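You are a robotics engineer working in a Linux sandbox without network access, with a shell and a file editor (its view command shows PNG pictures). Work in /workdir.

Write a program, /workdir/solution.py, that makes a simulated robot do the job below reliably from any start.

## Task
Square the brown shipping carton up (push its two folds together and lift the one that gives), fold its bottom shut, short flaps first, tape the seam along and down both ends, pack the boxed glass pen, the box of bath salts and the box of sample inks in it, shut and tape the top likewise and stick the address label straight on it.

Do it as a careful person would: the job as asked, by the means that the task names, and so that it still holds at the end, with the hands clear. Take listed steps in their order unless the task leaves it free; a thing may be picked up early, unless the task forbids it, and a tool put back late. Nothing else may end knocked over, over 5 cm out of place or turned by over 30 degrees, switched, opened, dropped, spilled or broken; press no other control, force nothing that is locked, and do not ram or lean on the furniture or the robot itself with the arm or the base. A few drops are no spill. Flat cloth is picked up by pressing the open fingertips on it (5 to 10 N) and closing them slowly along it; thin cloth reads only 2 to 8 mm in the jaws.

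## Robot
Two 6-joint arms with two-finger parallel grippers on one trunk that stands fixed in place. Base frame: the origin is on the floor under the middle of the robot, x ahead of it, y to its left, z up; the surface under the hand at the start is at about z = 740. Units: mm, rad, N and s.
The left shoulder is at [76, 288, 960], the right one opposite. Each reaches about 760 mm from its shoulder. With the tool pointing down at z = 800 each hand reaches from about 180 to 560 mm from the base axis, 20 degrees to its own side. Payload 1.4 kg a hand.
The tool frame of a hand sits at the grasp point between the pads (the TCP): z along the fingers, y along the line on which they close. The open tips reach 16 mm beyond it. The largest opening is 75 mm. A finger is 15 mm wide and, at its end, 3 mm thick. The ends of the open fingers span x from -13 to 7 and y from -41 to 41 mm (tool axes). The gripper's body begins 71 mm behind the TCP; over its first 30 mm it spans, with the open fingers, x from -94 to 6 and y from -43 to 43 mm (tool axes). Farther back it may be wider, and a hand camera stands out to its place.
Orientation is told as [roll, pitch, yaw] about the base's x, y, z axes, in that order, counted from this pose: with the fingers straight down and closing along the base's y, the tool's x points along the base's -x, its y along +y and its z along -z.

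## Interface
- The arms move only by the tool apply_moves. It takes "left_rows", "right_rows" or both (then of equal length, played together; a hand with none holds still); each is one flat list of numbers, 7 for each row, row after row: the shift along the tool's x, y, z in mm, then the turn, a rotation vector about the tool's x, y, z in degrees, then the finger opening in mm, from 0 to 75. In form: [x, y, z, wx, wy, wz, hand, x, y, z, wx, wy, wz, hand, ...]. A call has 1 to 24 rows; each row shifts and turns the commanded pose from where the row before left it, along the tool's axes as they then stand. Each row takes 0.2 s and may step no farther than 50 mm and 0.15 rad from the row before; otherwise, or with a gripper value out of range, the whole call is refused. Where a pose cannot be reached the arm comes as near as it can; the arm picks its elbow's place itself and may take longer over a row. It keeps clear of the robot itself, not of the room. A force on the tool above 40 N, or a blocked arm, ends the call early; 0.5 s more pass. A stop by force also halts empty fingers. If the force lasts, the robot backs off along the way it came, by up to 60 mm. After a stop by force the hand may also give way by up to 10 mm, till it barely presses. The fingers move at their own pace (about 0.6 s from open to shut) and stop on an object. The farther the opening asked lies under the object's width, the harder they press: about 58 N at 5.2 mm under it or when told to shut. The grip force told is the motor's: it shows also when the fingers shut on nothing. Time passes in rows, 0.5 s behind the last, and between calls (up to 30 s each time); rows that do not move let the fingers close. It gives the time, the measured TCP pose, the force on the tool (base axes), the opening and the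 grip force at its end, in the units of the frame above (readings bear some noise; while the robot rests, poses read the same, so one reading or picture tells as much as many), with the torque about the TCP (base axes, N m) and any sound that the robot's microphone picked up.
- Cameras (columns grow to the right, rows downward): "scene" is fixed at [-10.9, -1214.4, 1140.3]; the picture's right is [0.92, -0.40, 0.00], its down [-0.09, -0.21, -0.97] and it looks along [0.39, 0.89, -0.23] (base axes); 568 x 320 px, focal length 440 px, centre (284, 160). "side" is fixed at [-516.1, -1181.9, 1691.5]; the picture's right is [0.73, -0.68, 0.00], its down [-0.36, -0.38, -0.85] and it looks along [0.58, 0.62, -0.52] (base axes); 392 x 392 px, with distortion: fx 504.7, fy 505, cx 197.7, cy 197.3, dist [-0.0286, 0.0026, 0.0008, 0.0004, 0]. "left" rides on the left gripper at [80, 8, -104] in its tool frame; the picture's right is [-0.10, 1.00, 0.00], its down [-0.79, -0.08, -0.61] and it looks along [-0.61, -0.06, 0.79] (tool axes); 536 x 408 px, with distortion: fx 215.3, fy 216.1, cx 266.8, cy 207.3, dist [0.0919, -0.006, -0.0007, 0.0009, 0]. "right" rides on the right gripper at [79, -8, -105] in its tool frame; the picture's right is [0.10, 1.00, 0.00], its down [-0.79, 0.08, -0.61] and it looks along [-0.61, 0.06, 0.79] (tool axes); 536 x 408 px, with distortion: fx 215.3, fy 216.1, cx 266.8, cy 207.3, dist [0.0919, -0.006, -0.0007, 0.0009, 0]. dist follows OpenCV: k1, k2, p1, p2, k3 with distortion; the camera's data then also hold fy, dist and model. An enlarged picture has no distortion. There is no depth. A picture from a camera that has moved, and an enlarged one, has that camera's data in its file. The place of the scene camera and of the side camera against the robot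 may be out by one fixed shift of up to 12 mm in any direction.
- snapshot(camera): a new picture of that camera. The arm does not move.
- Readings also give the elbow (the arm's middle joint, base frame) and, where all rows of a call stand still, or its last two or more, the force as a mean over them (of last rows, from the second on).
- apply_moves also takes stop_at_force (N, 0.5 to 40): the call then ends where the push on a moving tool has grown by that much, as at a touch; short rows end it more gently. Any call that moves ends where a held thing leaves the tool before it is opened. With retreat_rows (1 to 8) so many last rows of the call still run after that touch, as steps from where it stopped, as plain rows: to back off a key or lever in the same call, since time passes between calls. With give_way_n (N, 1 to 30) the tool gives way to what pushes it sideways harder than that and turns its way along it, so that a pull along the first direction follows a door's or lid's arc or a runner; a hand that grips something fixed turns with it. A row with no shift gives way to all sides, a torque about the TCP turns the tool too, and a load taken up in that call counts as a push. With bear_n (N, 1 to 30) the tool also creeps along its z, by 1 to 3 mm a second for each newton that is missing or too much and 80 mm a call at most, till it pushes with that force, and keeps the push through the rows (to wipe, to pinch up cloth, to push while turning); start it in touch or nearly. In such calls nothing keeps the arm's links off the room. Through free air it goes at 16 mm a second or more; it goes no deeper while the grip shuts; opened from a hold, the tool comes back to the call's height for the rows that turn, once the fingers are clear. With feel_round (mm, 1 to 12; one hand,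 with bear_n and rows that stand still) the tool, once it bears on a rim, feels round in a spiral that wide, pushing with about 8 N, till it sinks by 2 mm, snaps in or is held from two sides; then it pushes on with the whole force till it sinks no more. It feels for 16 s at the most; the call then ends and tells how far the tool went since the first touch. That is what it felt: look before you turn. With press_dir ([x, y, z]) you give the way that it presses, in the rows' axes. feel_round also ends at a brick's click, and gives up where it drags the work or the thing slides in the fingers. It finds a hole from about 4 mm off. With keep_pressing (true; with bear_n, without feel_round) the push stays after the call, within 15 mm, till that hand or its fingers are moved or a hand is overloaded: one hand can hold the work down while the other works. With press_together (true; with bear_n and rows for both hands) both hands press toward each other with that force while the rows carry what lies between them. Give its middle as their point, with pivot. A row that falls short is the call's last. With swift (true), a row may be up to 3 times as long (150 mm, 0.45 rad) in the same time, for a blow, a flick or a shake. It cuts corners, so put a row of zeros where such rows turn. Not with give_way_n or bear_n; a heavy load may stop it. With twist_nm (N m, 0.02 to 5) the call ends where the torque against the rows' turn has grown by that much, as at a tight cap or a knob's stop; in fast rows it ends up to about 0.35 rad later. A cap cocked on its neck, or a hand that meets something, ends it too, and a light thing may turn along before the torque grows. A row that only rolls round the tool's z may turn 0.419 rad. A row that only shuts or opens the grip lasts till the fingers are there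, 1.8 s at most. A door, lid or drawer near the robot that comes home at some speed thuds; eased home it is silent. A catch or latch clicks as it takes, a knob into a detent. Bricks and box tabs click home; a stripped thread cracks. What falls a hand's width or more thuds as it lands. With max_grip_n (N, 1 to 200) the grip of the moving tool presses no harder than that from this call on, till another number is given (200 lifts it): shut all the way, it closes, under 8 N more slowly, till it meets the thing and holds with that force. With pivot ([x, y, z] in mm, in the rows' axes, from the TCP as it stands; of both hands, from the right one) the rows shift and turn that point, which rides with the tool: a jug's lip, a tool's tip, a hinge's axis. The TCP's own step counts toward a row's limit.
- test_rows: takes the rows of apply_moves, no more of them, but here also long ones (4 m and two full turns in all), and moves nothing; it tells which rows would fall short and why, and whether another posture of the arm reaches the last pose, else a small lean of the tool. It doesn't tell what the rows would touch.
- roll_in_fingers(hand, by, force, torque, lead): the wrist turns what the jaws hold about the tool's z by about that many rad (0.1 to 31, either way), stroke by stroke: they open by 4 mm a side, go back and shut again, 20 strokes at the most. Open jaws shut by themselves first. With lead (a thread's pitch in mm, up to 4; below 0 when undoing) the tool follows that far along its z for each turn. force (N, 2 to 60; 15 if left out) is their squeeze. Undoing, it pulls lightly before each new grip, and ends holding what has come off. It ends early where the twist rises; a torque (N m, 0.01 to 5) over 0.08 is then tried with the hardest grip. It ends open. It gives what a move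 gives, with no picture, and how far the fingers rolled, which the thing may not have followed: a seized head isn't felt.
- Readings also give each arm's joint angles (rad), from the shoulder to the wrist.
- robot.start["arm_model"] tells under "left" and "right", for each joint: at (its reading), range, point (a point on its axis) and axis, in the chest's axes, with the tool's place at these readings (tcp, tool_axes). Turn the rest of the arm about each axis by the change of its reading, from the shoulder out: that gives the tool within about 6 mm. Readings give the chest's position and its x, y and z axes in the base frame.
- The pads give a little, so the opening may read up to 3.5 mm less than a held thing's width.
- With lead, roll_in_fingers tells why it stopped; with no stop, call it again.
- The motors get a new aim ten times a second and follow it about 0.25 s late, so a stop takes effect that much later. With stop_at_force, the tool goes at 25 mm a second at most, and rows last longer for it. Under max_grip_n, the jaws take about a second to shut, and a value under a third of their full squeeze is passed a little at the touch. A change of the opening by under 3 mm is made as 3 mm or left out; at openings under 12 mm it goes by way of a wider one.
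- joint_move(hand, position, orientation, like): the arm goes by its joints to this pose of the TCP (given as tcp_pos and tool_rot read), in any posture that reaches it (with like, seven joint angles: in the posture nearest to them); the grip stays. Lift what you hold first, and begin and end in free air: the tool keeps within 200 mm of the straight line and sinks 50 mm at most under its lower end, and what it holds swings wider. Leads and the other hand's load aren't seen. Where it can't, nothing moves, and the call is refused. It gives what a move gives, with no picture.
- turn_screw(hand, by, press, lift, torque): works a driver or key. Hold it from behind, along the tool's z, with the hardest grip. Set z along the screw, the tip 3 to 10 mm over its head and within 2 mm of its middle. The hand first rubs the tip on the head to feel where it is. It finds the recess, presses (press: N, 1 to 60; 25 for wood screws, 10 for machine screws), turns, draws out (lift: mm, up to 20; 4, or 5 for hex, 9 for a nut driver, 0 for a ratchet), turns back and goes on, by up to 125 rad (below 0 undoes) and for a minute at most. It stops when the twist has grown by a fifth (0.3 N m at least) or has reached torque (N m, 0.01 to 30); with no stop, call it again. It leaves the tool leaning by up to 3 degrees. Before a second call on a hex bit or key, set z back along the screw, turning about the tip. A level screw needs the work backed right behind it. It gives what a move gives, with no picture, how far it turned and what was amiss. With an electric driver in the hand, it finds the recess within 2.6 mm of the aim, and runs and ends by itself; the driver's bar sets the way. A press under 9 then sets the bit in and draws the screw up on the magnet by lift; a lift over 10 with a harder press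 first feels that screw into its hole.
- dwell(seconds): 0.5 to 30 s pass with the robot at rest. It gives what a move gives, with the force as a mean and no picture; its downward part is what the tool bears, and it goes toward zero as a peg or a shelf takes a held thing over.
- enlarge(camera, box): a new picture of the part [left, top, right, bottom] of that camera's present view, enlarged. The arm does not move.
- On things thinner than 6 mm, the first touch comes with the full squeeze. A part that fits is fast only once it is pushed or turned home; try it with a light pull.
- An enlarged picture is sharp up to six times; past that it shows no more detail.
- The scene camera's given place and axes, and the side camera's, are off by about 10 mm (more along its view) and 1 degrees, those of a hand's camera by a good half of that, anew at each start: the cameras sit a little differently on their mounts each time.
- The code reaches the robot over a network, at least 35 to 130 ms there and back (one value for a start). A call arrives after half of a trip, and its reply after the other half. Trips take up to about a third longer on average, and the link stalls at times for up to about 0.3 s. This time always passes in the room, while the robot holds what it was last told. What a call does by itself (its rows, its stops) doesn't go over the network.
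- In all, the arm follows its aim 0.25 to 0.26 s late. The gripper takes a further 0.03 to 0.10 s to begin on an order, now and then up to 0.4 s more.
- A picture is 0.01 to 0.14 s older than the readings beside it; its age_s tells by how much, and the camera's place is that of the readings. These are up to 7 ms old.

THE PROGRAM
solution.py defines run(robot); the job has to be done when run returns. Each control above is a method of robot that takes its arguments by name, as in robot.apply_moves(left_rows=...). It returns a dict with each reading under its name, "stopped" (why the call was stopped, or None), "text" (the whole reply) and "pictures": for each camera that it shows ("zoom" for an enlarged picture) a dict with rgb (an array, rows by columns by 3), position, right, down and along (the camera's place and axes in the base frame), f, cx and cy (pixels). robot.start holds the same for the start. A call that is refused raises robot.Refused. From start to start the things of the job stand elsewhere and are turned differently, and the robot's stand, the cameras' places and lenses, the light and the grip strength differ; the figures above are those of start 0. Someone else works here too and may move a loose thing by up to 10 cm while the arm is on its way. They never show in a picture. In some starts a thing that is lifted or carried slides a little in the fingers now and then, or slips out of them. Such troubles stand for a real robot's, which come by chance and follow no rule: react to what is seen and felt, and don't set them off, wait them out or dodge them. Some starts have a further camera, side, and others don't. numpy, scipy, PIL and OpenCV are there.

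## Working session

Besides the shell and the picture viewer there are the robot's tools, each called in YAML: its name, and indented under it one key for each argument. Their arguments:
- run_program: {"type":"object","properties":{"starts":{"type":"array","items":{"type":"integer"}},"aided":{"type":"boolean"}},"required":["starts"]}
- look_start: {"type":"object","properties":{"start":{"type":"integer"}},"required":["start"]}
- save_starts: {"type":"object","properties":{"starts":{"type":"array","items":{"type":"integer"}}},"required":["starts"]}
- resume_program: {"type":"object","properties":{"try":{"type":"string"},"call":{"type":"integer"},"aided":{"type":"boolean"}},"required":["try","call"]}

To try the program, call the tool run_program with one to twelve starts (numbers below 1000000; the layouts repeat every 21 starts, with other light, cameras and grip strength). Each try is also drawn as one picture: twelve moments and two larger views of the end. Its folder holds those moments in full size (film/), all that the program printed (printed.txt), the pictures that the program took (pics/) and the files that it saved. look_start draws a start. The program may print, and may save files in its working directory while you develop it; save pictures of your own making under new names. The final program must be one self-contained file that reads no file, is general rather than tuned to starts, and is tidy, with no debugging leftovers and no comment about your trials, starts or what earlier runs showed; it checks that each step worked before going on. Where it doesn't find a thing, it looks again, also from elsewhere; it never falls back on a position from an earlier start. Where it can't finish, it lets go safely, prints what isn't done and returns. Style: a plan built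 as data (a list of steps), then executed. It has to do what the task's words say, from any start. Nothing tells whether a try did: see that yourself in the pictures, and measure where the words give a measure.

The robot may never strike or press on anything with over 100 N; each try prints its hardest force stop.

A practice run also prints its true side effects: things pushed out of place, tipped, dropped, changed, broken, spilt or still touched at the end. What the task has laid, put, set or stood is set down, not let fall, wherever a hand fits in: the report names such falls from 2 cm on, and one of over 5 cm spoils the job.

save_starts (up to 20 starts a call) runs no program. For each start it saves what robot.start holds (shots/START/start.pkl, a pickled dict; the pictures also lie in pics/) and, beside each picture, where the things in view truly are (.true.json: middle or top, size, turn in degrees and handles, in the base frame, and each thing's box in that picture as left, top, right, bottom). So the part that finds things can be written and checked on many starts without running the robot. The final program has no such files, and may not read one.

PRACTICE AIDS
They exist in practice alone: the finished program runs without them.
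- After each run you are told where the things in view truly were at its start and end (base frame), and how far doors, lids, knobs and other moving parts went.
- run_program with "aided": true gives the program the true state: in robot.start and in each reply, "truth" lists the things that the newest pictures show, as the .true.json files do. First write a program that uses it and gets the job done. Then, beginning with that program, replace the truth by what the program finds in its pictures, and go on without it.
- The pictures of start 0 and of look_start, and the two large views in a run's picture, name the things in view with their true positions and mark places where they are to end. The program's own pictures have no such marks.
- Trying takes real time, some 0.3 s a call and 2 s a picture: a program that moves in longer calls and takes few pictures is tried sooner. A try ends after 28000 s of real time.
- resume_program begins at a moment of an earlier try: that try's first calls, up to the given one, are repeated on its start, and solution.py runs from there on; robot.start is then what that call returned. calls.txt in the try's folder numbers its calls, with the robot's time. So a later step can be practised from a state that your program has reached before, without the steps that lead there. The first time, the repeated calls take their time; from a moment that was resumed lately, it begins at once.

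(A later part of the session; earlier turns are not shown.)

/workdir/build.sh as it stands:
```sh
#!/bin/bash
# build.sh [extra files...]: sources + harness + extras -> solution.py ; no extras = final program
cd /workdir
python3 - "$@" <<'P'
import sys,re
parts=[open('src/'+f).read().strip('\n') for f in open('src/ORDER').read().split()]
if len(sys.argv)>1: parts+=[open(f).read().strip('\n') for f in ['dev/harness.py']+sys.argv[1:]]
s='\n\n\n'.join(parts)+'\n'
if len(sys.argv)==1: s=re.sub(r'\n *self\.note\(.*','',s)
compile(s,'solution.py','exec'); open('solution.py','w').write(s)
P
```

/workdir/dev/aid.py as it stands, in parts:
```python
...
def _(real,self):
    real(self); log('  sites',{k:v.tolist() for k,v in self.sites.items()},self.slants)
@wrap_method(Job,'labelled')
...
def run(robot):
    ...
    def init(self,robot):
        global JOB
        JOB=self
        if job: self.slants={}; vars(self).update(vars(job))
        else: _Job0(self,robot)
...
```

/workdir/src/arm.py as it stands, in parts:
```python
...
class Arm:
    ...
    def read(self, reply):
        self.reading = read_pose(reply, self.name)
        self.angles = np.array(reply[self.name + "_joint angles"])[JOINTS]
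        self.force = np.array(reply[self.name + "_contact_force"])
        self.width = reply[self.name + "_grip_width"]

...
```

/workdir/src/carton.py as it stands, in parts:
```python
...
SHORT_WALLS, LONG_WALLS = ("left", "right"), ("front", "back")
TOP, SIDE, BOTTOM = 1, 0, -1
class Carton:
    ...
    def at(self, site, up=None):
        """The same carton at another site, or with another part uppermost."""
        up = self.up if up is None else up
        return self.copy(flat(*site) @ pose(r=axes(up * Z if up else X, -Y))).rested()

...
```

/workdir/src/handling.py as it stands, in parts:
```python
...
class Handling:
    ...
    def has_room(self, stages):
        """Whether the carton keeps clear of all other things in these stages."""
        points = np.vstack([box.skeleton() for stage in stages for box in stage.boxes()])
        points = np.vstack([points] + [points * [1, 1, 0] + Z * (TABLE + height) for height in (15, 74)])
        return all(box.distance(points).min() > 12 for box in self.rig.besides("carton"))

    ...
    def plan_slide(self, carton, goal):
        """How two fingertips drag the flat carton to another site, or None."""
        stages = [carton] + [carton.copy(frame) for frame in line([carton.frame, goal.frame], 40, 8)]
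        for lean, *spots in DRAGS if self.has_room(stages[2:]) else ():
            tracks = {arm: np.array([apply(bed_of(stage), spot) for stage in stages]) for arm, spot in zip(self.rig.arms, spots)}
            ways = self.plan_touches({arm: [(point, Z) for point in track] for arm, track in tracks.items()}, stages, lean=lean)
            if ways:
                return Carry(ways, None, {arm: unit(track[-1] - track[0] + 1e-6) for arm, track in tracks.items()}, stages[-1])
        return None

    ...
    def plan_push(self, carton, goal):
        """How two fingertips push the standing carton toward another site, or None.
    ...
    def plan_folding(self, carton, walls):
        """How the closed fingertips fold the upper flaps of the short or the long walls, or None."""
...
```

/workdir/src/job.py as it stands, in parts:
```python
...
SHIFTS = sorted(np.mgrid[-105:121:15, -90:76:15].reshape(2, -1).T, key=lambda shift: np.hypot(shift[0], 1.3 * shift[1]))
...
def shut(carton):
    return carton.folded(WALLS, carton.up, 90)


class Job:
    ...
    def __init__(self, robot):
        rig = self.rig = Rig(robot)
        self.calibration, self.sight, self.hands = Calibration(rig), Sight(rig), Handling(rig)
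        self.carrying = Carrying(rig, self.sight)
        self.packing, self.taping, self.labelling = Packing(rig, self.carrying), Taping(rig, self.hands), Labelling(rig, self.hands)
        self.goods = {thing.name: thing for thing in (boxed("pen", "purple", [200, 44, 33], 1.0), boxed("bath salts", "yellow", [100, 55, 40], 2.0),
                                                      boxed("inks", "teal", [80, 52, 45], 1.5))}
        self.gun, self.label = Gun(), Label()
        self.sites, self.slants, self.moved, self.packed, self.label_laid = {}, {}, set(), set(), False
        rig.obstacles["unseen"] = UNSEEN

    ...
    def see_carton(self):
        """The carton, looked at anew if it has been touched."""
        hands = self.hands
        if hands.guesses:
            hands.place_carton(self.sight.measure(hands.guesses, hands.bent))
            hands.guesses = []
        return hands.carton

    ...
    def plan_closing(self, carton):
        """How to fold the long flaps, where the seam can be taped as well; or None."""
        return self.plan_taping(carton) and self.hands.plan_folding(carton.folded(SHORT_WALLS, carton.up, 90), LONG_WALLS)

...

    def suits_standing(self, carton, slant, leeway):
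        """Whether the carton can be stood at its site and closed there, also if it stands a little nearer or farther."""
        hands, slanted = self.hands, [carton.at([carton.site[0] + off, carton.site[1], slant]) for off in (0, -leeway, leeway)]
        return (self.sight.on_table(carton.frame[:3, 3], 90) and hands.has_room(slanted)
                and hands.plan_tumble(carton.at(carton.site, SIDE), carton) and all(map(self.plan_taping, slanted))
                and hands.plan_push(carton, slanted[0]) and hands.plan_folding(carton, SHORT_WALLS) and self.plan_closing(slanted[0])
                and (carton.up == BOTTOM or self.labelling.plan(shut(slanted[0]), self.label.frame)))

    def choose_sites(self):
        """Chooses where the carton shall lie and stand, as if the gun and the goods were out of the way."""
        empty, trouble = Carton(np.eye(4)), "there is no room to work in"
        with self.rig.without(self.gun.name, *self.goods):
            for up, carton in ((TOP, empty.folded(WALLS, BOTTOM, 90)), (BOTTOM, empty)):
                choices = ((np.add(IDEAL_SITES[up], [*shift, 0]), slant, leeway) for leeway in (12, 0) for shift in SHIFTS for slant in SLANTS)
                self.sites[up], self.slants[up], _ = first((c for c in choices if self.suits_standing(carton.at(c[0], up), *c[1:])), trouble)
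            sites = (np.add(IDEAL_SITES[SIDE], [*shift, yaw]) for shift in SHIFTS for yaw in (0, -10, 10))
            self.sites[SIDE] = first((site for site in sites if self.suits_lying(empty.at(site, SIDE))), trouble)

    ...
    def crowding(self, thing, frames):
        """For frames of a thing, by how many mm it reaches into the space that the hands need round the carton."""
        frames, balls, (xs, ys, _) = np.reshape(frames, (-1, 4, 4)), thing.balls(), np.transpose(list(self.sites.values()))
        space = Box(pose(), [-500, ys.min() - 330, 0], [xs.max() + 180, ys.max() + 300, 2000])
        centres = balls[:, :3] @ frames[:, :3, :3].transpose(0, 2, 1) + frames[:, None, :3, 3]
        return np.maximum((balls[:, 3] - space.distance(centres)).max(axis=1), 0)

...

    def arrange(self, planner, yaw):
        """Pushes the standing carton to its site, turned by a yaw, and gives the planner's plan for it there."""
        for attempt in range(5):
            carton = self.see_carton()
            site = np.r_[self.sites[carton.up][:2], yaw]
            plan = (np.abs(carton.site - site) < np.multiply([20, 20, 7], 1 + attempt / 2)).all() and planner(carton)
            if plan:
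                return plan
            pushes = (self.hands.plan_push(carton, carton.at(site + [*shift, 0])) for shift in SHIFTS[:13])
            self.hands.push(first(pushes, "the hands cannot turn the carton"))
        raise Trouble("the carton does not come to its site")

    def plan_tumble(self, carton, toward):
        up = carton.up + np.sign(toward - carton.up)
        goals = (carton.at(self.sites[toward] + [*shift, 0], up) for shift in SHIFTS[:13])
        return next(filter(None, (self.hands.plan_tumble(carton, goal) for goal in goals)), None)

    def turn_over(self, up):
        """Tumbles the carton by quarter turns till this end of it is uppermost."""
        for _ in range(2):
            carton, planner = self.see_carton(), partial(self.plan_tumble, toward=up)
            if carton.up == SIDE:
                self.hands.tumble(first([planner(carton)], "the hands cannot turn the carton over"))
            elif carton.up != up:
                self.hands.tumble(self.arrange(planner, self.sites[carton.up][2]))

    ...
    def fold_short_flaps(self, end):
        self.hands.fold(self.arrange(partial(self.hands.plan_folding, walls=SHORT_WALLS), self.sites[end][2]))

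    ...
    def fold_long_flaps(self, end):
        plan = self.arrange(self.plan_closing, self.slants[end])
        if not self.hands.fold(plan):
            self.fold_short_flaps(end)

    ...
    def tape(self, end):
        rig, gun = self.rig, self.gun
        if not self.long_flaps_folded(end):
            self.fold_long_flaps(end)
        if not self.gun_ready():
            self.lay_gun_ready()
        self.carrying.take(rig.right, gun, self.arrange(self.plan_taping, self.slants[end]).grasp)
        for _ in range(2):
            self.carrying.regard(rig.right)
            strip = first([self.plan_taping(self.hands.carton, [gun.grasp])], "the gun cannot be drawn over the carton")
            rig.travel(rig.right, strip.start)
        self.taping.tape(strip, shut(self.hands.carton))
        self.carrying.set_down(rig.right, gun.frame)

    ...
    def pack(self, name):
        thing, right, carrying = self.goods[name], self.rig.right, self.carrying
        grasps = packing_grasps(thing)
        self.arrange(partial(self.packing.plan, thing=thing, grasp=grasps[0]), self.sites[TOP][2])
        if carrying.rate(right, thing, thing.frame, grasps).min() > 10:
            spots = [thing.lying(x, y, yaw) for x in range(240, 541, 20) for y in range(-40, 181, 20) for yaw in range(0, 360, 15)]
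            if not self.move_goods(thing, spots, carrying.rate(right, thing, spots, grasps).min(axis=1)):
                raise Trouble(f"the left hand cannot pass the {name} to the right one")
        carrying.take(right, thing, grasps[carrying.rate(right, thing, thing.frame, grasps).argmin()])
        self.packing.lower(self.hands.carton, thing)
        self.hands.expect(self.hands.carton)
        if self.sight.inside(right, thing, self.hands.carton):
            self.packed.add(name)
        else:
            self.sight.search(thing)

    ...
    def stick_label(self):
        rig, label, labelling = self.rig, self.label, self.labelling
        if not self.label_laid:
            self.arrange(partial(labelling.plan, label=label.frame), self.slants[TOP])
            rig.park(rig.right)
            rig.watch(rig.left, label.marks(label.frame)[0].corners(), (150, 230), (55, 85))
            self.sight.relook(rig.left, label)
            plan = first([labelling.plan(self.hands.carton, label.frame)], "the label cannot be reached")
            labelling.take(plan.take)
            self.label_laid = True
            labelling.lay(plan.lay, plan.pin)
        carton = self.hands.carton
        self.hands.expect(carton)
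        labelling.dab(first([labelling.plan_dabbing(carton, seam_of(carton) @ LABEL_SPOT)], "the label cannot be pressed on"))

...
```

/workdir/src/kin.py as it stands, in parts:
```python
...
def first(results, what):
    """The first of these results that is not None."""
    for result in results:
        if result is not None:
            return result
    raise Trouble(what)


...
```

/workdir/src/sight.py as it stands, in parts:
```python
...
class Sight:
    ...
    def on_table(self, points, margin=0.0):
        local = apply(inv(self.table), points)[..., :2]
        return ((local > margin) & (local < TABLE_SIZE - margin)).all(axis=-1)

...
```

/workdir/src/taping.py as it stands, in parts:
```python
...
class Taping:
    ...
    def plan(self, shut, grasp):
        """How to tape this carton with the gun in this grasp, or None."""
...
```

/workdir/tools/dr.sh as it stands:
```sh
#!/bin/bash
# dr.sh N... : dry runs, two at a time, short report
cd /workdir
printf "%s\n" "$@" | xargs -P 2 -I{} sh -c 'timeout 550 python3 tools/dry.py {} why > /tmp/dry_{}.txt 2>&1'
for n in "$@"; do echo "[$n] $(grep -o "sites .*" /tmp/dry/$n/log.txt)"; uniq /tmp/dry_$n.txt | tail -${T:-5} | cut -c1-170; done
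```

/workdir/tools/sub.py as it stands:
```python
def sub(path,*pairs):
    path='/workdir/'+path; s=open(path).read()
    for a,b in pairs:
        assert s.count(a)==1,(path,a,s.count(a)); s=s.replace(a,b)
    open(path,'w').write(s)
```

```bash
cd /workdir && sleep 100; cat /tmp/s2.txt; cat dev/harness.py | head -80
```

```text
2 label [494.  59.] -10 table [ 151. -944.] board [ 665. -331.] J4 [np.float64(-1.4), np.float64(3.1)]
x\y -140  -170  -200  -230  -260  -290 
450 r     r     r     r     r     r    
430 r     r     r     r     r     r    
410 r     u     ua    ua    a     usga 
390 r     u     u     a     a     uga  
370 ug    ug    g     ga    ga    uga  
350 ug    ug    g     ga    ga    uga  
330 ug    g     g     g     ga    uga  
{'t': 0, 'r': 0, 'u': 4, 'p': 12, 's': 38, 'l': 33, 'g': 2, 'a': 15}
# ---- development harness (never part of the final program) ----
import pickle, os, sys, time, traceback, io
np.set_printoptions(suppress=True, linewidth=220, precision=1)
class _P(pickle.Pickler):
    def persistent_id(self, o):
        if isinstance(o, type) and globals().get(o.__name__) is o and o.__module__ == __name__: return ('cls', o.__name__)
        if isinstance(o, Tap): return ('tap', '')
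    def reducer_override(self, o):
        c = type(o)
        if globals().get(c.__name__) is c and c.__module__ == __name__ and not isinstance(o, BaseException):
            d = dict(o.__dict__)
            if c is Picture:
                d = {k: v for k, v in d.items() if k not in ('colour','tint','warmth','likes','brightness')}; d['rgb'] = cv2.imencode('.png', d['rgb'].astype(np.uint8))[1]
            return object.__new__, (c,), d
        return NotImplemented
class _U(pickle.Unpickler):
    def persistent_load(self, p): return globals()[p[1]] if p[0] == 'cls' else globals().get('TAP')
def _fix(self, d):
    self.__dict__.update(d); self.rgb = (self.rgb if self.rgb.ndim == 3 else cv2.imdecode(self.rgb, 1)).astype(np.float32); self.likes = {}
Picture.__setstate__ = _fix
def dump(o, f):
    with open(f, 'wb') as h: _P(h).dump(o)
def load(f):
    with open(f, 'rb') as h: return _U(h).load()
SHORT = lambda n: n.replace('brown shipping carton', 'c').replace(' flap', '').replace('box of ', '').replace('boxed glass ', '').replace(' ', '_')
class Tap:
    def __init__(s, robot):
        s.time = 0; s.robot = robot; s.start = robot.start; s.Refused = robot.Refused; s.n = 0; s.truth = {}; s.log = []; s.see(robot.start); s.verbose = True; s.heard_ = []; s.heard = []
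    def see(s, r):
        for t in r.get('truth') or []: s.truth[SHORT(t['name'])] = dict(t, n=s.n)
    def __getattr__(s, name):
        def f(**kw):
            r = getattr(s.robot, name)(**kw); s.n += 1; s.see(r)
            extra = [l for l in r['text'].split('\n') if l and not l.startswith(('time', 'left_', 'right_', 'chest', 'left joints', 'right joints', 'taken', 'stops so far', 'stopped in')) and 'of its own' not in l]
            s.heard = getattr(s,'heard_',[]); s.heard_ = s.heard = s.heard + [e for e in extra if 'heard' in e]
            s.time = r.get('time', getattr(s, 'time', 0))
            if (extra and not globals().get('DRY')) or r['stopped']: log('  >>', r['stopped'] or '', [e[:200] for e in extra])
            return r
        return f
def log(*a):
    with open('log.txt', 'a') as h: print(TAP.n, f'{TAP.time:.0f}s', *a, file=h)
def hinges():
    t = TAP.truth; g = lambda k: ('%4.0f' % t[k]['now'] + ('' if t[k]['n'] == TAP.n else '?')) if k in t else '   -'
    c = t.get('c', {})
    return 'walls' + g('c_right_wall') + g('c_back_wall') + g('c_left_wall') + ' bot(l,r,f,b)' + ''.join(g(f'c_{k}_bottom') for k in ('left', 'right', 'front', 'back')) + ' top' + ''.join(g(f'c_{k}_top') for k in ('left', 'right', 'front', 'back')) + f" c{c.get('centre')} yaw {c.get('yaw')} tilt {c.get('tilt')}" + ('' if c.get('n') == TAP.n else '?')
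def show(*arms, tag=''):
    for a in arms:
        print(TAP.n, tag, a.name[0], 'tip', apply(a.tool, TIP), 'err', apply(a.tool, TIP) - apply(a.target, TIP), 'dq', np.degrees(a.q - a.goal), 'F', a.force, 'w', a.width)
def scene(name, cam='scene', at=None, span=500):
    p = Picture(TAP.start['pictures'][cam]) if cam in TAP.start.get('pictures', {}) else TAP.cams[cam]
    if at is None: d = TAP.snapshot(camera=cam)['pictures'][cam]
    else:
        c = apply(inv(p.read), at); u, v = p.project(c)[0]; hh = min(p.focal[0] * span / 2 / c[2], p.height / 2); hw = min(hh * p.width / p.height, p.width / 2)
        u = np.clip(u, hw, p.width - hw); v = np.clip(v, hh, p.height - hh)
        d = TAP.enlarge(camera=cam, box=[int(u - hw), int(v - hh), int(u + hw), int(v + hh)])['pictures']['zoom']
    cv2.imwrite(f'v{TAP.n:04d}_{name}.png', d['rgb'][..., ::-1])
def checkpoint(job, name):
    dump(dict(job=job, n=TAP.n, truth=TAP.truth, cams=TAP.cams), f'ck_{TAP.n:04d}_{name}.pkl'); log('CHECKPOINT', name)
def begin(robot, resume=None):
    global TAP
    TAP = Tap(robot)
    if resume:
        import glob
        d = load(sorted(glob.glob('/workdir/runs/' + resume))[-1]); TAP.n = d['n']; TAP.truth = d['truth']; TAP.cams = d['cams']; TAP.see(robot.start)
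        d['job'].rig.heard=''
        return d['job']
    TAP.cams = {c: Picture(p) for c, p in robot.start['pictures'].items()}
def draw(im, pic, segs, col, scale=1):
    for a, b in segs:
        P = np.linspace(a, b, 10); P = P[P[:, 2] > 10]
        if len(P) > 1: cv2.polylines(im, [(((pic.project(P) + .5) * scale - .5) * 16).round().astype(np.int32)], False, col, 1, cv2.LINE_AA, 4)
def sheet(tiles, cols, out='/tmp/m.png'):
    h = max(t.shape[0] for t in tiles); w = max(t.shape[1] for t in tiles)
    M = np.zeros((h * ((len(tiles) + cols - 1) // cols), w * cols, 3), np.uint8)
    for k, t in enumerate(tiles): M[k // cols * h:k // cols * h + t.shape[0], k % cols * w:k % cols * w + t.shape[1]] = t
    cv2.imwrite(out, M[..., ::-1])
def truth_carton(t=None, G=np.eye(4)):
    t = t or TAP.truth; parts = {k: v for k, v in t.items() if k.startswith('c_') and 'now' in v}
    newest = max(v.get('n', 0) for v in parts.values()); fresh = {k: v for k, v in parts.items() if v.get('n', 0) == newest}
    ws = [(v.get('n', 0), v['now'] if 'back' not in k else 180 - v['now']) for k, v in parts.items() if k.endswith('wall')]
```

```bash
cd /workdir && python3 - <<'E'
exec(open('/workdir/tools/sub.py').read())
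sub('src/job.py',
('''        self.sites, self.slants, self.moved, self.packed, self.label_laid = {}, {}, set(), set(), False
''','''        self.sites, self.stands, self.slants = {}, {}, {}          # where each end is closed, where it is turned up, how it is taped
        self.moved, self.packed, self.label_laid = set(), set(), False
'''),
('''    def suits_standing(self, carton, slant, leeway):
        """Whether the carton can be stood at its site and closed there, also if it stands a little nearer or farther."""
        hands, slanted = self.hands, [carton.at([carton.site[0] + off, carton.site[1], slant]) for off in (0, -leeway, leeway)]
        return (self.sight.on_table(carton.frame[:3, 3], 90) and hands.has_room(slanted)
                and hands.plan_tumble(carton.at(carton.site, SIDE), carton) and all(map(self.plan_taping, slanted))
                and hands.plan_push(carton, slanted[0]) and hands.plan_folding(carton, SHORT_WALLS) and self.plan_closing(slanted[0])
                and (carton.up == BOTTOM or self.labelling.plan(shut(slanted[0]), self.label.frame)))
''','''    def suits_closing(self, carton, slant, leeway):
        """Whether the standing carton can be closed at its site, also if it stands a little nearer or farther."""
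        hands, slanted = self.hands, [carton.at([carton.site[0] + off, carton.site[1], slant]) for off in (0, -leeway, leeway)]
        return (self.sight.on_table(carton.frame[:3, 3], 90) and hands.has_room([carton, *slanted]) and all(map(self.plan_taping, slanted))
                and (carton.up == BOTTOM or self.labelling.plan(shut(slanted[0]), self.label.frame))
                and hands.plan_push(carton, slanted[0]) and hands.plan_folding(carton, SHORT_WALLS) and self.plan_closing(slanted[0]))

    def suits_turning(self, carton):
        """Whether the carton can be stood up at its site."""
        return self.sight.on_table(carton.frame[:3, 3], 90) and self.hands.plan_tumble(carton.at(carton.site, SIDE), carton)
'''),
('''                self.sites[up], self.slants[up], _ = first((c for c in choices if self.suits_standing(carton.at(c[0], up), *c[1:])), trouble)
''','''                self.sites[up], self.slants[up], _ = first((c for c in choices if self.suits_closing(carton.at(c[0], up), *c[1:])), trouble)
                sites = (self.sites[up] + [*shift, 0] for shift in SHIFTS)
                self.stands[up] = first((site for site in sites if self.suits_turning(carton.at(site, up))), trouble)
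'''),
('''np.transpose(list(self.sites.values()))''','''np.transpose([*self.sites.values(), *self.stands.values()])'''),
('''    def arrange(self, planner, yaw):
        """Pushes the standing carton to its site, turned by a yaw, and gives the planner's plan for it there."""
        for attempt in range(5):
            carton = self.see_carton()
            site = np.r_[self.sites[carton.up][:2], yaw]
''','''    def slanted(self, end):
        return np.r_[self.sites[end][:2], self.slants[end]]

    def arrange(self, planner, site):
        """Pushes the standing carton to a site, and gives the planner's plan for it there."""
        for attempt in range(5):
            carton = self.see_carton()
'''),
('''carton.at(self.sites[toward] + [*shift, 0], up) for''','''carton.at(self.stands[toward] + [*shift, 0], up) for'''),
('''self.arrange(planner, self.sites[carton.up][2])''','''self.arrange(planner, self.stands[carton.up])'''),
('''walls=SHORT_WALLS), self.sites[end][2]))''','''walls=SHORT_WALLS), self.sites[end]))'''),
('''self.arrange(self.plan_closing, self.slants[end])''','''self.arrange(self.plan_closing, self.slanted(end))'''),
('''self.arrange(self.plan_taping, self.slants[end]).grasp''','''self.arrange(self.plan_taping, self.slanted(end)).grasp'''),
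('''grasp=grasps[0]), self.sites[TOP][2])''','''grasp=grasps[0]), self.sites[TOP])'''),
('''label=label.frame), self.slants[TOP])''','''label=label.frame), self.slanted(TOP))'''))
sub('dev/aid.py',("if job: self.slants={}; vars","if job: self.slants={}; self.stands={}; vars"),("self.sites.items()},self.slants)","self.sites.items()},self.slants,{k:v.tolist() for k,v in self.stands.items()})"))
E
./build.sh dev/aid.py; STOP=6 T=3 tools/dr.sh 2 5
```

```text
[2] sites {1: [420, -165, 3], -1: [415, -170, 3], 0: [365, -230, 5]} {1: 33, -1: 40} {1: [360, -195, 3], -1: [400, -170, 3]}
ValueError: need at least one array to concatenate

2 dry: robot s 111 cpu s 28
[5] sites {1: [435, -165, 3], -1: [430, -170, 3], 0: [410, -200, -5]} {1: 40, -1: 40} {1: [420, -180, 3], -1: [415, -170, 3]}
ValueError: need at least one array to concatenate

5 dry: robot s 88 cpu s 20
```

```bash
cd /workdir && tail -16 /tmp/dry_2.txt | cut -c1-200
```

```text
Traceback (most recent call last):
  File "solution.py", line 3048, in run
  File "solution.py", line 2786, in run
  File "solution.py", line 3047, in <lambda>
  File "solution.py", line 3028, in work
  File "solution.py", line 2777, in work
  File "solution.py", line 2591, in slide
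  File "solution.py", line 1827, in plan_slide
  File "solution.py", line 1804, in has_room
ValueError: need at least one array to concatenate

2 dry: robot s 111 cpu s 28
```

```bash
cd /workdir && sed -i 's/self.has_room(stages\[2:\]) else/self.has_room(stages[2:] + stages[-1:]) else/' src/handling.py && ./build.sh dev/aid.py && STOP=6 T=2 tools/dr.sh 2 5
```

```text
[2] sites {1: [420, -165, 3], -1: [415, -170, 3], 0: [365, -230, 5]} {1: 33, -1: 40} {1: [360, -195, 3], -1: [400, -170, 3]}
stopped after step 6
2 dry: robot s 160 cpu s 28
[5] sites {1: [435, -165, 3], -1: [430, -170, 3], 0: [410, -200, -5]} {1: 40, -1: 40} {1: [420, -180, 3], -1: [415, -170, 3]}
stopped after step 6
5 dry: robot s 108 cpu s 21
```

run_program:
  starts: [3,4,5,0]
  aided: true

```text
start 3: the program ran to its end; ended at 201 s after 114 calls; force stops 0; side effects: none; picture: runs/060_start3/film.png
truly, at the start (base frame, mm): boxed glass pen middle [348.0, 189.0, 756.0], turned -84.0 degrees; brown shipping carton inside top [477.0, -71.0, 818.0], turned -98.0 degrees; box of bath salts middle [451.0, 241.0, 760.0], turned 109.0 degrees; box of sample inks middle [539.0, 208.0, 762.0], turned 90.0 degrees; address label middle [657.0, 123.0, 815.0], turned -100.0 degrees; brown shipping carton back bottom flap middle [414.0, -214.0, 751.0], turned to 0.0 degrees (shut 90.0, open 0.0); brown shipping carton front bottom flap middle [433.0, -65.0, 742.0], turned to 0.0 degrees (shut 90.0, open 0.0); brown shipping carton left bottom flap middle [442.0, -26.0, 748.0], turned to 0.0 degrees (shut 90.0, open 0.0); brown shipping carton back wall middle [507.0, -226.0, 751.0], turned to 178.0 degrees (shut 90.0, open 0.0); brown shipping carton left wall middle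 [531.0, -38.0, 748.0], turned to 2.0 degrees (shut 90.0, open 0.0); brown shipping carton back top flap middle [600.0, -238.0, 751.0], turned to 0.0 degrees (shut 90.0, open 0.0); brown shipping carton front top flap middle [619.0, -90.0, 742.0], turned to 0.0 degrees (shut 90.0, open 0.0); brown shipping carton left top flap middle [621.0, -49.0, 748.0], turned to 0.0 degrees (shut 90.0, open 0.0); label feeder middle [682.0, 119.0, 777.0], turned -100.0 degrees
truly, at the end (base frame, mm): boxed glass pen middle [359.0, 423.0, 756.0], turned 90.0 degrees; brown shipping carton inside top [477.0, -71.0, 818.0], turned -98.0 degrees; box of bath salts middle [451.0, 241.0, 760.0], turned 109.0 degrees; box of sample inks middle [539.0, 208.0, 762.0], turned 90.0 degrees; address label middle [657.0, 123.0, 815.0], turned -100.0 degrees; red tape gun middle [525.0, -542.0, 769.0], turned -3.0 degrees; brown shipping carton right wall middle [501.0, -266.0, 744.0], turned to 2.0 degrees (shut 90.0, open 0.0); brown shipping carton right top flap middle [590.0, -278.0, 744.0], turned to -0.0 degrees (shut 90.0, open 0.0); brown shipping carton back wall middle [507.0, -226.0, 751.0], turned to 178.0 degrees (shut 90.0, open 0.0); brown shipping carton back top flap middle [600.0, -238.0, 751.0], turned to 0.0 degrees (shut 90.0, open 0.0); brown shipping carton back bottom flap middle [414.0, -214.0, 751.0], turned to 0.0 degrees (shut 90.0, open 0.0); brown shipping carton left bottom flap middle [442.0, -26.0, 748.0], turned to 0.0 degrees (shut 90.0, open 0.0)
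truly, parts that move: brown shipping carton back bottom flap turns from 90 (shut) to 0 (open) degrees: 0 at the start, 0 to 0 on the way, 0 at the end; brown shipping carton front bottom flap turns from 90 (shut) to 0 (open) degrees: 0 at the start, 0 to 0 on the way, 0 at the end; brown shipping carton left bottom flap turns from 90 (shut) to 0 (open) degrees: 0 at the start, 0 to 0 on the way, 0 at the end; brown shipping carton back wall turns from 90 (shut) to 0 (open) degrees: 178 at the start, 178 to 178 on the way, 178 at the end; brown shipping carton left wall turns from 90 (shut) to 0 (open) degrees: 2 at the start, 2 to 2 on the way, 2 at the end; brown shipping carton back top flap turns from 90 (shut) to 0 (open) degrees: 0 at the start, 0 to 0 on the way, 0 at the end; brown shipping carton front top flap turns from 90 (shut) to 0 (open) degrees: 0 at the start, 0 to 0 on the way, 0 at the end; brown shipping carton left top flap turns from 90 (shut) to 0 (open) degrees: 0 at the start, 0 to 0 on the way, 0 at the end
lay the tape gun ready: the hand has missed the tape gun
lay the tape gun ready: the hand has missed the tape gun
lay the tape gun ready: the hand has missed the tape gun
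lay the tape gun ready: the hand has missed the tape gun
stopped after step 5

start 4: the program ran to its end; ended at 165 s after 82 calls; force stops 0; side effects: none; picture: runs/060_start4/film.png
truly, at the start (base frame, mm): brown shipping carton middle [353.0, -154.0, 742.0], turned -77.0 degrees; boxed glass pen middle [313.0, 116.0, 756.0], turned 73.0 degrees; brown shipping carton inside top [305.0, -165.0, 818.0], turned -77.0 degrees; box of bath salts middle [478.0, 219.0, 760.0], turned -14.0 degrees; box of sample inks middle [436.0, 91.0, 762.0], turned -161.0 degrees; address label middle [581.0, 65.0, 815.0], turned -85.0 degrees; brown shipping carton left wall middle [344.0, -115.0, 748.0], turned to 2.0 degrees (shut 90.0, open 0.0); brown shipping carton front bottom flap middle [262.0, -175.0, 742.0], turned to 0.0 degrees (shut 90.0, open 0.0); brown shipping carton back wall middle [386.0, -301.0, 751.0], turned to 178.0 degrees (shut 90.0, open 0.0); brown shipping carton left bottom flap middle [257.0, -135.0, 748.0], turned to 0.0 degrees (shut 90.0, open 0.0); brown shipping carton back bottom flap middle [295.0, -321.0, 751.0], turned to 0.0 degrees (shut 90.0, open 0.0); brown shipping carton front top flap middle [445.0, -134.0, 742.0], turned to 0.0 degrees (shut 90.0, open 0.0); brown shipping carton left top flap middle [432.0, -95.0, 748.0], turned to 0.0 degrees (shut 90.0, open 0.0); brown shipping carton right wall middle [395.0, -340.0, 744.0], turned to 2.0 degrees (shut 90.0, open 0.0); brown shipping carton back top flap middle [478.0, -280.0, 751.0], turned to 0.0 degrees (shut 90.0, open 0.0); brown shipping carton right bottom flap middle [307.0, -359.0, 744.0], turned to -0.0 degrees (shut 90.0, open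 0.0)
truly, at the end (base frame, mm): boxed glass pen middle [272.0, 322.0, 756.0], turned 90.0 degrees; brown shipping carton inside top [305.0, -165.0, 818.0], turned -77.0 degrees; box of bath salts middle [478.0, 219.0, 760.0], turned -14.0 degrees; box of sample inks middle [437.0, 90.0, 762.0], turned -159.0 degrees; address label middle [581.0, 65.0, 815.0], turned -85.0 degrees; brown shipping carton back bottom flap middle [295.0, -321.0, 751.0], turned to 0.0 degrees (shut 90.0, open 0.0); brown shipping carton right bottom flap middle [307.0, -359.0, 744.0], turned to -0.0 degrees (shut 90.0, open 0.0); brown shipping carton right wall middle [395.0, -340.0, 744.0], turned to 2.0 degrees (shut 90.0, open 0.0); brown shipping carton back wall middle [386.0, -301.0, 751.0], turned to 178.0 degrees (shut 90.0, open 0.0); brown shipping carton front bottom flap middle [262.0, -175.0, 742.0], turned to 0.0 degrees (shut 90.0, open 0.0); brown shipping carton right top flap middle [483.0, -320.0, 744.0], turned to -0.0 degrees (shut 90.0, open 0.0); brown shipping carton back top flap middle [478.0, -280.0, 751.0], turned to 0.0 degrees (shut 90.0, open 0.0); label feeder middle [607.0, 67.0, 777.0], turned -85.0 degrees; brown shipping carton left bottom flap middle [257.0, -135.0, 748.0], turned to 0.0 degrees (shut 90.0, open 0.0); brown shipping carton left wall middle [344.0, -115.0, 748.0], turned to 2.0 degrees (shut 90.0, open 0.0); red tape gun middle [532.0, -566.0, 769.0], turned 26.0 degrees
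truly, parts that move: brown shipping carton left wall turns from 90 (shut) to 0 (open) degrees: 2 at the start, 2 to 2 on the way, 2 at the end; brown shipping carton front bottom flap turns from 90 (shut) to 0 (open) degrees: 0 at the start, 0 to 0 on the way, 0 at the end; brown shipping carton back wall turns from 90 (shut) to 0 (open) degrees: 178 at the start, 178 to 178 on the way, 178 at the end; brown shipping carton left bottom flap turns from 90 (shut) to 0 (open) degrees: 0 at the start, 0 to 0 on the way, 0 at the end; brown shipping carton back bottom flap turns from 90 (shut) to 0 (open) degrees: 0 at the start, 0 to 0 on the way, 0 at the end; brown shipping carton front top flap turns from 90 (shut) to 0 (open) degrees: 0 at the start, 0 to 0 on the way, 0 at the end; brown shipping carton left top flap turns from 90 (shut) to 0 (open) degrees: 0 at the start, 0 to 0 on the way, 0 at the end; brown shipping carton right wall turns from 90 (shut) to 0 (open) degrees: 2 at the start, 2 to 2 on the way, 2 at the end
move the goods out of the way: a hand has lost what it held
move the goods out of the way: a hand has lost what it held
move the goods out of the way: a hand has lost what it held
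move the goods out of the way: a hand has lost what it held
move the goods out of the way: a hand has lost what it held
stopped after step 4

start 5: the program ran to its end; ended at 443 s after 229 calls; force stops 0; side effects: none; picture: runs/060_start5/film.png
truly, at the start (base frame, mm): brown shipping carton middle [441.0, -193.0, 742.0], turned -90.0 degrees; boxed glass pen middle [455.0, 187.0, 756.0], turned 81.0 degrees; brown shipping carton inside top [391.0, -193.0, 818.0], turned -90.0 degrees; box of bath salts middle [607.0, 89.0, 760.0], turned 140.0 degrees; box of sample inks middle [484.0, -17.0, 762.0], turned 144.0 degrees; address label middle [646.0, -72.0, 815.0], turned -80.0 degrees; brown shipping carton left bottom flap middle [351.0, -153.0, 748.0], turned to 0.0 degrees (shut 90.0, open 0.0); brown shipping carton front bottom flap middle [347.0, -193.0, 742.0], turned to 0.0 degrees (shut 90.0, open 0.0); brown shipping carton left wall middle [441.0, -153.0, 748.0], turned to 2.0 degrees (shut 90.0, open 0.0); brown shipping carton back bottom flap middle [346.0, -343.0, 751.0], turned to 0.0 degrees (shut 90.0, open 0.0); brown shipping carton back wall middle [440.0, -343.0, 751.0], turned to 178.0 degrees (shut 90.0, open 0.0); brown shipping carton right bottom flap middle [350.0, -383.0, 744.0], turned to -0.0 degrees (shut 90.0, open 0.0); brown shipping carton left top flap middle [531.0, -153.0, 748.0], turned to 0.0 degrees (shut 90.0, open 0.0); brown shipping carton front top flap middle [534.0, -194.0, 742.0], turned to 0.0 degrees (shut 90.0, open 0.0); brown shipping carton right wall middle [440.0, -383.0, 744.0], turned to 2.0 degrees (shut 90.0, open 0.0); brown shipping carton back top flap middle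 [534.0, -343.0, 751.0], turned to 0.0 degrees (shut 90.0, open 0.0)
truly, at the end (base frame, mm): brown shipping carton middle [399.0, -11.0, 742.0], turned -86.0 degrees; boxed glass pen middle [421.0, 273.0, 756.0], turned 90.0 degrees; brown shipping carton inside top [350.0, -14.0, 818.0], turned -86.0 degrees; box of bath salts middle [512.0, 298.0, 760.0], turned -90.0 degrees; box of sample inks middle [629.0, 298.0, 762.0], turned -180.0 degrees; address label middle [646.0, -72.0, 815.0], turned -80.0 degrees; brown shipping carton back bottom flap middle [312.0, -124.0, 850.0], turned to 0.1 degrees (shut 90.0, open 0.0); brown shipping carton back wall middle [406.0, -118.0, 850.0], turned to 135.8 degrees (shut 90.0, open 0.0); brown shipping carton left top flap middle [485.0, 57.0, 797.0], turned to 0.0 degrees (shut 90.0, open 0.0); brown shipping carton left wall middle [395.0, 51.0, 797.0], turned to 44.2 degrees (shut 90.0, open 0.0); brown shipping carton back top flap middle [499.0, -112.0, 850.0], turned to 0.1 degrees (shut 90.0, open 0.0); brown shipping carton right bottom flap middle [320.0, -186.0, 795.0], turned to 0.0 degrees (shut 90.0, open 0.0); brown shipping carton right wall middle [410.0, -181.0, 795.0], turned to 44.2 degrees (shut 90.0, open 0.0); brown shipping carton left bottom flap middle [305.0, 46.0, 797.0], turned to 0.0 degrees (shut 90.0, open 0.0); brown shipping carton front top flap middle [493.0, -5.0, 742.0], turned to 0.1 degrees (shut 90.0, open 0.0); brown shipping carton right top flap middle [499.0, -175.0, 795.0], turned to 0.0 degrees (shut 90.0, open 0.0)
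truly, parts that move: brown shipping carton left bottom flap turns from 90 (shut) to 0 (open) degrees: 0 at the start, 0 to 0 on the way, 0 at the end; brown shipping carton front bottom flap turns from 90 (shut) to 0 (open) degrees: 0 at the start, 0 to 0.1 on the way, 0.1 at the end; brown shipping carton left wall turns from 90 (shut) to 0 (open) degrees: 2 at the start, 2 to 120.4 on the way, 44.2 at the end; brown shipping carton back bottom flap turns from 90 (shut) to 0 (open) degrees: 0 at the start, 0 to 0.1 on the way, 0.1 at the end; brown shipping carton back wall turns from 90 (shut) to 0 (open) degrees: 178 at the start, 59.6 to 178 on the way, 135.8 at the end; brown shipping carton right bottom flap turns from 90 (shut) to 0 (open) degrees: -0 at the start, -0 to -0 on the way, 0 at the end; brown shipping carton left top flap turns from 90 (shut) to 0 (open) degrees: 0 at the start, 0 to 0 on the way, 0 at the end; brown shipping carton front top flap turns from 90 (shut) to 0 (open) degrees: 0 at the start, 0 to 0.1 on the way, 0.1 at the end
square the carton: the fingertips have slipped off the carton
square the carton: the hands cannot reach the carton's folds
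stopped after step 8

start 0: the program ran to its end; ended at 162 s after 87 calls; force stops 0; side effects: none; picture: runs/060_start0/film.png
truly, at the start (base frame, mm): brown shipping carton middle [401.0, -168.0, 742.0], turned -86.0 degrees; boxed glass pen middle [242.0, 63.0, 756.0], turned -83.0 degrees; brown shipping carton inside top [352.0, -172.0, 818.0], turned -86.0 degrees; box of bath salts middle [381.0, 147.0, 760.0], turned -46.0 degrees; box of sample inks middle [416.0, 22.0, 762.0], turned 27.0 degrees; address label middle [534.0, 62.0, 815.0], turned -78.0 degrees; brown shipping carton back bottom flap middle [319.0, -325.0, 751.0], turned to 0.0 degrees (shut 90.0, open 0.0); brown shipping carton back wall middle [413.0, -317.0, 751.0], turned to 178.0 degrees (shut 90.0, open 0.0); brown shipping carton front bottom flap middle [308.0, -175.0, 742.0], turned to 0.0 degrees (shut 90.0, open 0.0); brown shipping carton right bottom flap middle [326.0, -364.0, 744.0], turned to -0.0 degrees (shut 90.0, open 0.0); brown shipping carton left bottom flap middle [308.0, -135.0, 748.0], turned to 0.0 degrees (shut 90.0, open 0.0); brown shipping carton right wall middle [416.0, -357.0, 744.0], turned to 2.0 degrees (shut 90.0, open 0.0); brown shipping carton left wall middle [398.0, -128.0, 748.0], turned to 2.0 degrees (shut 90.0, open 0.0); brown shipping carton back top flap middle [506.0, -310.0, 751.0], turned to 0.0 degrees (shut 90.0, open 0.0); brown shipping carton front top flap middle [495.0, -161.0, 742.0], turned to 0.0 degrees (shut 90.0, open 0.0); brown shipping carton right top flap middle [506.0, -350.0, 744.0], turned to -0.0 degrees (shut 90.0, open 0.0)
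truly, at the end (base frame, mm): boxed glass pen middle [242.0, 63.0, 756.0], turned -83.0 degrees; brown shipping carton inside top [352.0, -172.0, 818.0], turned -86.0 degrees; box of bath salts middle [328.0, 345.0, 760.0], turned 89.0 degrees; box of sample inks middle [416.0, 22.0, 762.0], turned 27.0 degrees; address label middle [534.0, 62.0, 815.0], turned -78.0 degrees; brown shipping carton back bottom flap middle [319.0, -325.0, 751.0], turned to 0.0 degrees (shut 90.0, open 0.0); brown shipping carton right bottom flap middle [326.0, -364.0, 744.0], turned to -0.0 degrees (shut 90.0, open 0.0); label feeder middle [560.0, 68.0, 777.0], turned -78.0 degrees; brown shipping carton right wall middle [416.0, -357.0, 744.0], turned to 2.0 degrees (shut 90.0, open 0.0); brown shipping carton back wall middle [413.0, -317.0, 751.0], turned to 178.0 degrees (shut 90.0, open 0.0); brown shipping carton front bottom flap middle [308.0, -175.0, 742.0], turned to 0.0 degrees (shut 90.0, open 0.0); brown shipping carton right top flap middle [506.0, -350.0, 744.0], turned to -0.0 degrees (shut 90.0, open 0.0); brown shipping carton back top flap middle [506.0, -310.0, 751.0], turned to 0.0 degrees (shut 90.0, open 0.0); brown shipping carton left bottom flap middle [308.0, -135.0, 748.0], turned to 0.0 degrees (shut 90.0, open 0.0); red tape gun middle [402.0, -633.0, 769.0], turned 5.0 degrees; brown shipping carton left wall middle [398.0, -128.0, 748.0], turned to 2.0 degrees (shut 90.0, open 0.0)
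truly, parts that move: brown shipping carton back bottom flap turns from 90 (shut) to 0 (open) degrees: 0 at the start, 0 to 0 on the way, 0 at the end; brown shipping carton back wall turns from 90 (shut) to 0 (open) degrees: 178 at the start, 178 to 178 on the way, 178 at the end; brown shipping carton front bottom flap turns from 90 (shut) to 0 (open) degrees: 0 at the start, 0 to 0 on the way, 0 at the end; brown shipping carton right bottom flap turns from 90 (shut) to 0 (open) degrees: -0 at the start, -0 to -0 on the way, -0 at the end; brown shipping carton left bottom flap turns from 90 (shut) to 0 (open) degrees: 0 at the start, 0 to 0 on the way, 0 at the end; brown shipping carton right wall turns from 90 (shut) to 0 (open) degrees: 2 at the start, 2 to 2 on the way, 2 at the end; brown shipping carton left wall turns from 90 (shut) to 0 (open) degrees: 2 at the start, 2 to 2 on the way, 2 at the end; brown shipping carton back top flap turns from 90 (shut) to 0 (open) degrees: 0 at the start, 0 to 0 on the way, 0 at the end
move the goods out of the way: a hand has lost what it held
move the goods out of the way: a hand has lost what it held
move the goods out of the way: a hand has lost what it held
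move the goods out of the way: a hand has lost what it held
move the goods out of the way: a hand has lost what it held
stopped after step 4
```

```bash
cd /workdir; for n in 3 4 5 0; do echo "== $n"; sed -n '/STEP 3/,$p' runs/060_start$n/log.txt | grep -v CHECKP | cut -c1-210 | head -${H:-44}; done
```

```text
== 3
49 106s STEP 3 choose where to work
49 106s   sites {1: [435, -165, 3], -1: [430, -170, 3], 0: [410, -200, -5]} {1: 40, -1: 40} {1: [435, -165, 3], -1: [430, -170, 3]}
49 106s   end True cpu8
49 106s STEP 4 move the goods out of the way
53 125s   relook 1 pen [347.4 191.3] 96 err [ 3.3 -2.1  0.5] -0.6 tilt 0 
61 141s   grasp pen  [-0.4  1.3 -6.9] [0.1 4.1 0.4] w 42.8 true-old [-3.2 -1.4 -0. ] true-new [-4.4 -1.9  6.9] 0
61 141s   grasp BAD
66 147s   relook 1 pen [359.1 424. ] -90 err [-2.   4.4  0.5] -0.6 tilt 0 
66 147s   end True cpu1
66 147s STEP 5 lay the tape gun ready
71 157s   relook 1 tape gun [ 502.2 -537.9] 0 err [ 1.6 -1.   0. ] 0.2 tilt 0 
76 161s   relook 1 tape gun [ 506.1 -538.7] 0 err [ 2.4 -0.8  0. ] 0.2 tilt 0 
76 161s PRINT lay the tape gun ready: the hand has missed the tape gun
82 168s   relook 1 tape gun [ 509.1 -538.7] 0 err [ 5.4 -0.8  0. ] 0.2 tilt 0 
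88 174s   relook 0 tape gun [ 517.7 -540.9] -1 err [ 3.1 -2.   0. ] 0.3 tilt 0 
88 174s PRINT lay the tape gun ready: the hand has missed the tape gun
95 182s   relook 1 tape gun [ 519.7 -541.7] -1 err [ 5.1 -2.7  0. ] 0.3 tilt 0 
100 187s   relook 1 tape gun [ 520.9 -541. ] -1 err [ 6.2 -2.1  0. ] 0.5 tilt 0 
100 187s PRINT lay the tape gun ready: the hand has missed the tape gun
105 192s   relook 1 tape gun [ 519.6 -540.6] -1 err [ 4.9 -1.7  0. ] 0.4 tilt 0 
111 198s   relook 0 tape gun [ 540.4 -545.1] -2 err [11.8 -2.9  0. ] 0.5 tilt 0 BAD
111 198s PRINT lay the tape gun ready: the hand has missed the tape gun
114 201s   end False cpu5
114 201s PRINT stopped after step 5
== 4
48 103s STEP 3 choose where to work
48 103s   sites {1: [450, -165, 3], -1: [430, -170, 3], 0: [395, -200, 5]} {1: 33, -1: 40} {1: [450, -165, 3], -1: [430, -170, 3]}
48 103s   end True cpu8
48 103s STEP 4 move the goods out of the way
52 120s   relook 1 pen [310.8 117.8] 73 err [0.2 1.2 0.5] 0.5 tilt 0 
60 132s   grasp pen  [-9.1 -0.2 -4.3] [-0.  -1.6  0.1] w 42.9 true-old [ 2.8 -0.9 -0.1] true-new [2.7 8.1 4.3] 0
60 132s   grasp BAD
68 141s   relook 1 pen [268.2 325.6] 90 err [2.2 3.3 0.5] 0.6 tilt 0 
72 148s   relook 1 inks [433.4  92.7] 19 err [-1.1  1.3  0.5] 0.5 tilt 0 
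77 158s   >> stopped in row 6 (left hand): the held thing left the tool; the commanded pose is now the measured one []
78 161s PRINT move the goods out of the way: a hand has lost what it held
79 162s PRINT move the goods out of the way: a hand has lost what it held
80 163s PRINT move the goods out of the way: a hand has lost what it held
81 164s PRINT move the goods out of the way: a hand has lost what it held
82 165s PRINT move the goods out of the way: a hand has lost what it held
82 165s   end False cpu2
82 165s PRINT stopped after step 4
== 5
51 115s STEP 3 choose where to work
51 115s   sites {1: [435, -165, 3], -1: [430, -170, 3], 0: [410, -200, -5]} {1: 40, -1: 40} {1: [405, -165, 3], -1: [415, -170, 3]}
51 115s   end True cpu8
51 115s STEP 4 move the goods out of the way
57 134s   relook 1 pen [450.9 188.9] 81 err [1.6 2.1 0.5] 0.7 tilt 0 
64 144s   grasp pen  [15.   0.8 -3.5] [ 0.  -0.1  0.2] w 43.0 true-old [ 2.  -1.2 -1. ] true-new [  2.9 -16.2   2.6] 0
64 144s   grasp BAD
69 150s   relook 1 pen [415.2 275.4] 90 err [2.2 4.  0.5] 0.2 tilt 0 
72 154s   relook 1 bath salts [601.5  90.8] 139 err [ 3.8 -0.3  0. ] -0.4 tilt 0 
80 168s   grasp bath salts  [-4.  -0.2 -2.6] [ 0.1 -0.3  0.6] w 54.2 true-old [ 3.9  1.2 -1.4] true-new [ 4.1 -2.8  1.1] 1
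85 174s   relook 1 bath salts [504.9 300. ] -90 err [-2.3 -5.5  0. ] 0.2 tilt 0 
90 182s   relook 1 inks [479.6 -16.3] 144 err [ 1.3 -0.1  0.5] 0.4 tilt 0 
99 194s   grasp inks  [-3.7 -0.9 -2.9] [0.1 0.  0.1] w 51.1 true-old [4.7 2.5 2.4] true-new [1.1 1.5 5.3] 1
107 203s   relook 1 inks [623.4 300.6] 180 err [ 3.9 -3.5  0.5] 0.1 tilt 0 
107 203s   end True cpu2
107 203s STEP 5 lay the tape gun ready
111 211s   relook 1 tape gun [ 552.1 -650.1] 10 err [ 7.5 -1.9  0. ] -0.1 tilt 0 
119 221s   grasp tape gun unseen [0. 0. 0.] [0. 0. 0.] w 22.0 true-old [-7.7 -3.2 -1. ] true-new [-7.7 -3.2 -1. ] 1
128 236s   search tape gun [ 417.4 -624.3] 38 err [ 2.7 -1.3  0. ] 1.1 tilt 0 
128 236s   relook 0 tape gun [ 417.4 -624.3] 38 err [ 2.7 -1.3  0. ] 1.1 tilt 0 
128 236s   end True cpu2
128 236s STEP 6 slide the flat carton to its site
132 243s   seen [436.0, -268.0, -0.2] up0.00 c2.0 [0,0,0,0] [0,0,0,0] cpu0
132 243s   true [435.7, -268.1, -0.5] up-0.00 c2.0 [0,0,0,0] [0,0,0,0] 
138 252s   . arrived l[-0.9  2.7 -4. ] r[ 1.6 -0.2  0.1] | [435.7, -268.0, -0.5] up0.00 c2.0 [0,0,0,0] [0,0,0,0]
147 265s   seen [416.4, -273.5, -3.4] up0.00 c2.3 [0,0,0,0] [0,0,0,0] cpu0
147 265s   true [415.6, -272.9, -3.4] up0.00 c2.0 [0,0,0,0] [0,0,0,0] 
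147 265s   end True cpu2
147 265s STEP 7 push the carton's folds together
153 275s   . arrived l[ 0.6  0.7 -1.8] r[ 0.2 -1.  -0.3] | [415.6, -273.0, -3.4] up0.00 c2.0 [0,0,0,0] [0,0,0,0]
156 277s   . bent 2.3 l[-0.1  0.8  0.1] r[ 0.2 -0.3  1.7] | [415.6, -273.0, -3.4] up0.00 c2.0 [0,0,0,0] [0,0,0,0]
160 284s   . bent 13.0 l[-1.8 -4.5  1.3] r[-4.2 12.6 -5.3] | [413.7, -269.6, -4.0] up0.00 c11.7 [0,0,0,0] [0,0,0,0]
161 289s   . bent 54.0 l[ 0.  -1.5 -0.6] r[-2.7  1.1 -5. ] | [416.3, -244.1, -3.7] up-0.00 c51.1 [0,0,0,0] [0,0,0,0]
162 294s   . bent 116.0 l[-0.7 -1.3 -1.5] r[ 0.1  8.3 -5.9] | [421.7, -159.6, -2.9] up-0.00 c120.1 [0,0,0,0] [0,0,0,0]
164 311s   . bent 62.0 l[ 0.9  0.4 -1.6] r[ 0.4  0.4 -2.4] | [418.0, -222.2, -3.0] up0.00 c71.2 [0,0,0,0] [0,0,0,0]
168 315s   seen [411.7, -239.7, 1.0] up0.00 c62.7 [-1,7,0,1] [0,0,0,0] cpu0
168 315s   true [411.0, -238.4, 0.5] up0.00 c62.8 [0,0,0,0] [0,0,0,0] 
168 315s   end True cpu2
168 315s STEP 8 square the carton
174 323s   . arrived l[-1.7 -0.4  0.3] r[-0.6  0.2 -0.4] | [410.4, -242.3, 0.7] up0.00 c62.5 [0,0,0,0] [0,0,0,0]
177 325s   . bent 62.7 l[-1.4 -0.  -0.3] r[-0.6  0.2 -0.4] | [410.4, -242.3, 0.7] up-0.00 c62.5 [0,0,0,0] [0,0,0,0]
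181 333s   . bent 110.0 l[-1.1  0.1 -0.5] r[-1.  -4.6 -8.5] | [410.2, -242.0, 0.6] up-0.00 c62.1 [0,0,0,0] [0,0,0,0]
182 336s   . bent 110.0 l[ 0.2  0.7 -8.6] r[-0.9 -3.5 -7.6] | [410.3, -241.3, 0.6] up-0.00 c62.0 [0,0,0,0] [0,0,0,0]
183 339s   . bent 136.0 l[ 0.7  0.6 -7.9] r[ -3.4  -6.  -10.1] | [407.3, -163.3, 1.7] up0.00 c38.3 [0,0,0,0] [0,0,0,0]
== 0
51 103s STEP 3 choose where to work
51 103s   sites {1: [405, -165, 3], -1: [415, -170, 3], 0: [380, -215, -5]} {1: 40, -1: 33} {1: [390, -165, 3], -1: [400, -170, 3]}
51 103s   end True cpu8
51 103s STEP 4 move the goods out of the way
58 120s   relook 1 bath salts [380.5 146.9] 135 err [-7.1 -3.7  0. ] -0.5 tilt 0 
67 134s   grasp bath salts  [-0.3  1.3 -2. ] [ 0.2 -0.2  0.3] w 54.0 true-old [-8.7 -2.2 -1.4] true-new [-9.9 -2.5  0.6] 1
72 140s   relook 1 bath salts [326.5 349.1] -90 err [-2.8 10.3  0. ] -0.5 tilt 0 BAD
77 150s   relook 1 pen [241.4  61.2] 98 err [-2.4 -5.7  0.5] -0.2 tilt 0 
78 151s   >>  ["left hand out of reach, approached as far as the arm can: row 2 (row 2: the arm would meet the robot's body; short by 4.0 mm and 0.0 rad)"]
79 151s   >>  ["left hand out of reach, approached as far as the arm can: row 1 (row 1: the arm would meet the robot's body; short by 29.0 mm and 0.017 rad)"]
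83 158s PRINT move the goods out of the way: a hand has lost what it held
84 159s PRINT move the goods out of the way: a hand has lost what it held
85 160s PRINT move the goods out of the way: a hand has lost what it held
86 161s PRINT move the goods out of the way: a hand has lost what it held
87 162s PRINT move the goods out of the way: a hand has lost what it held
87 162s   end False cpu2
87 162s PRINT stopped after step 4
```

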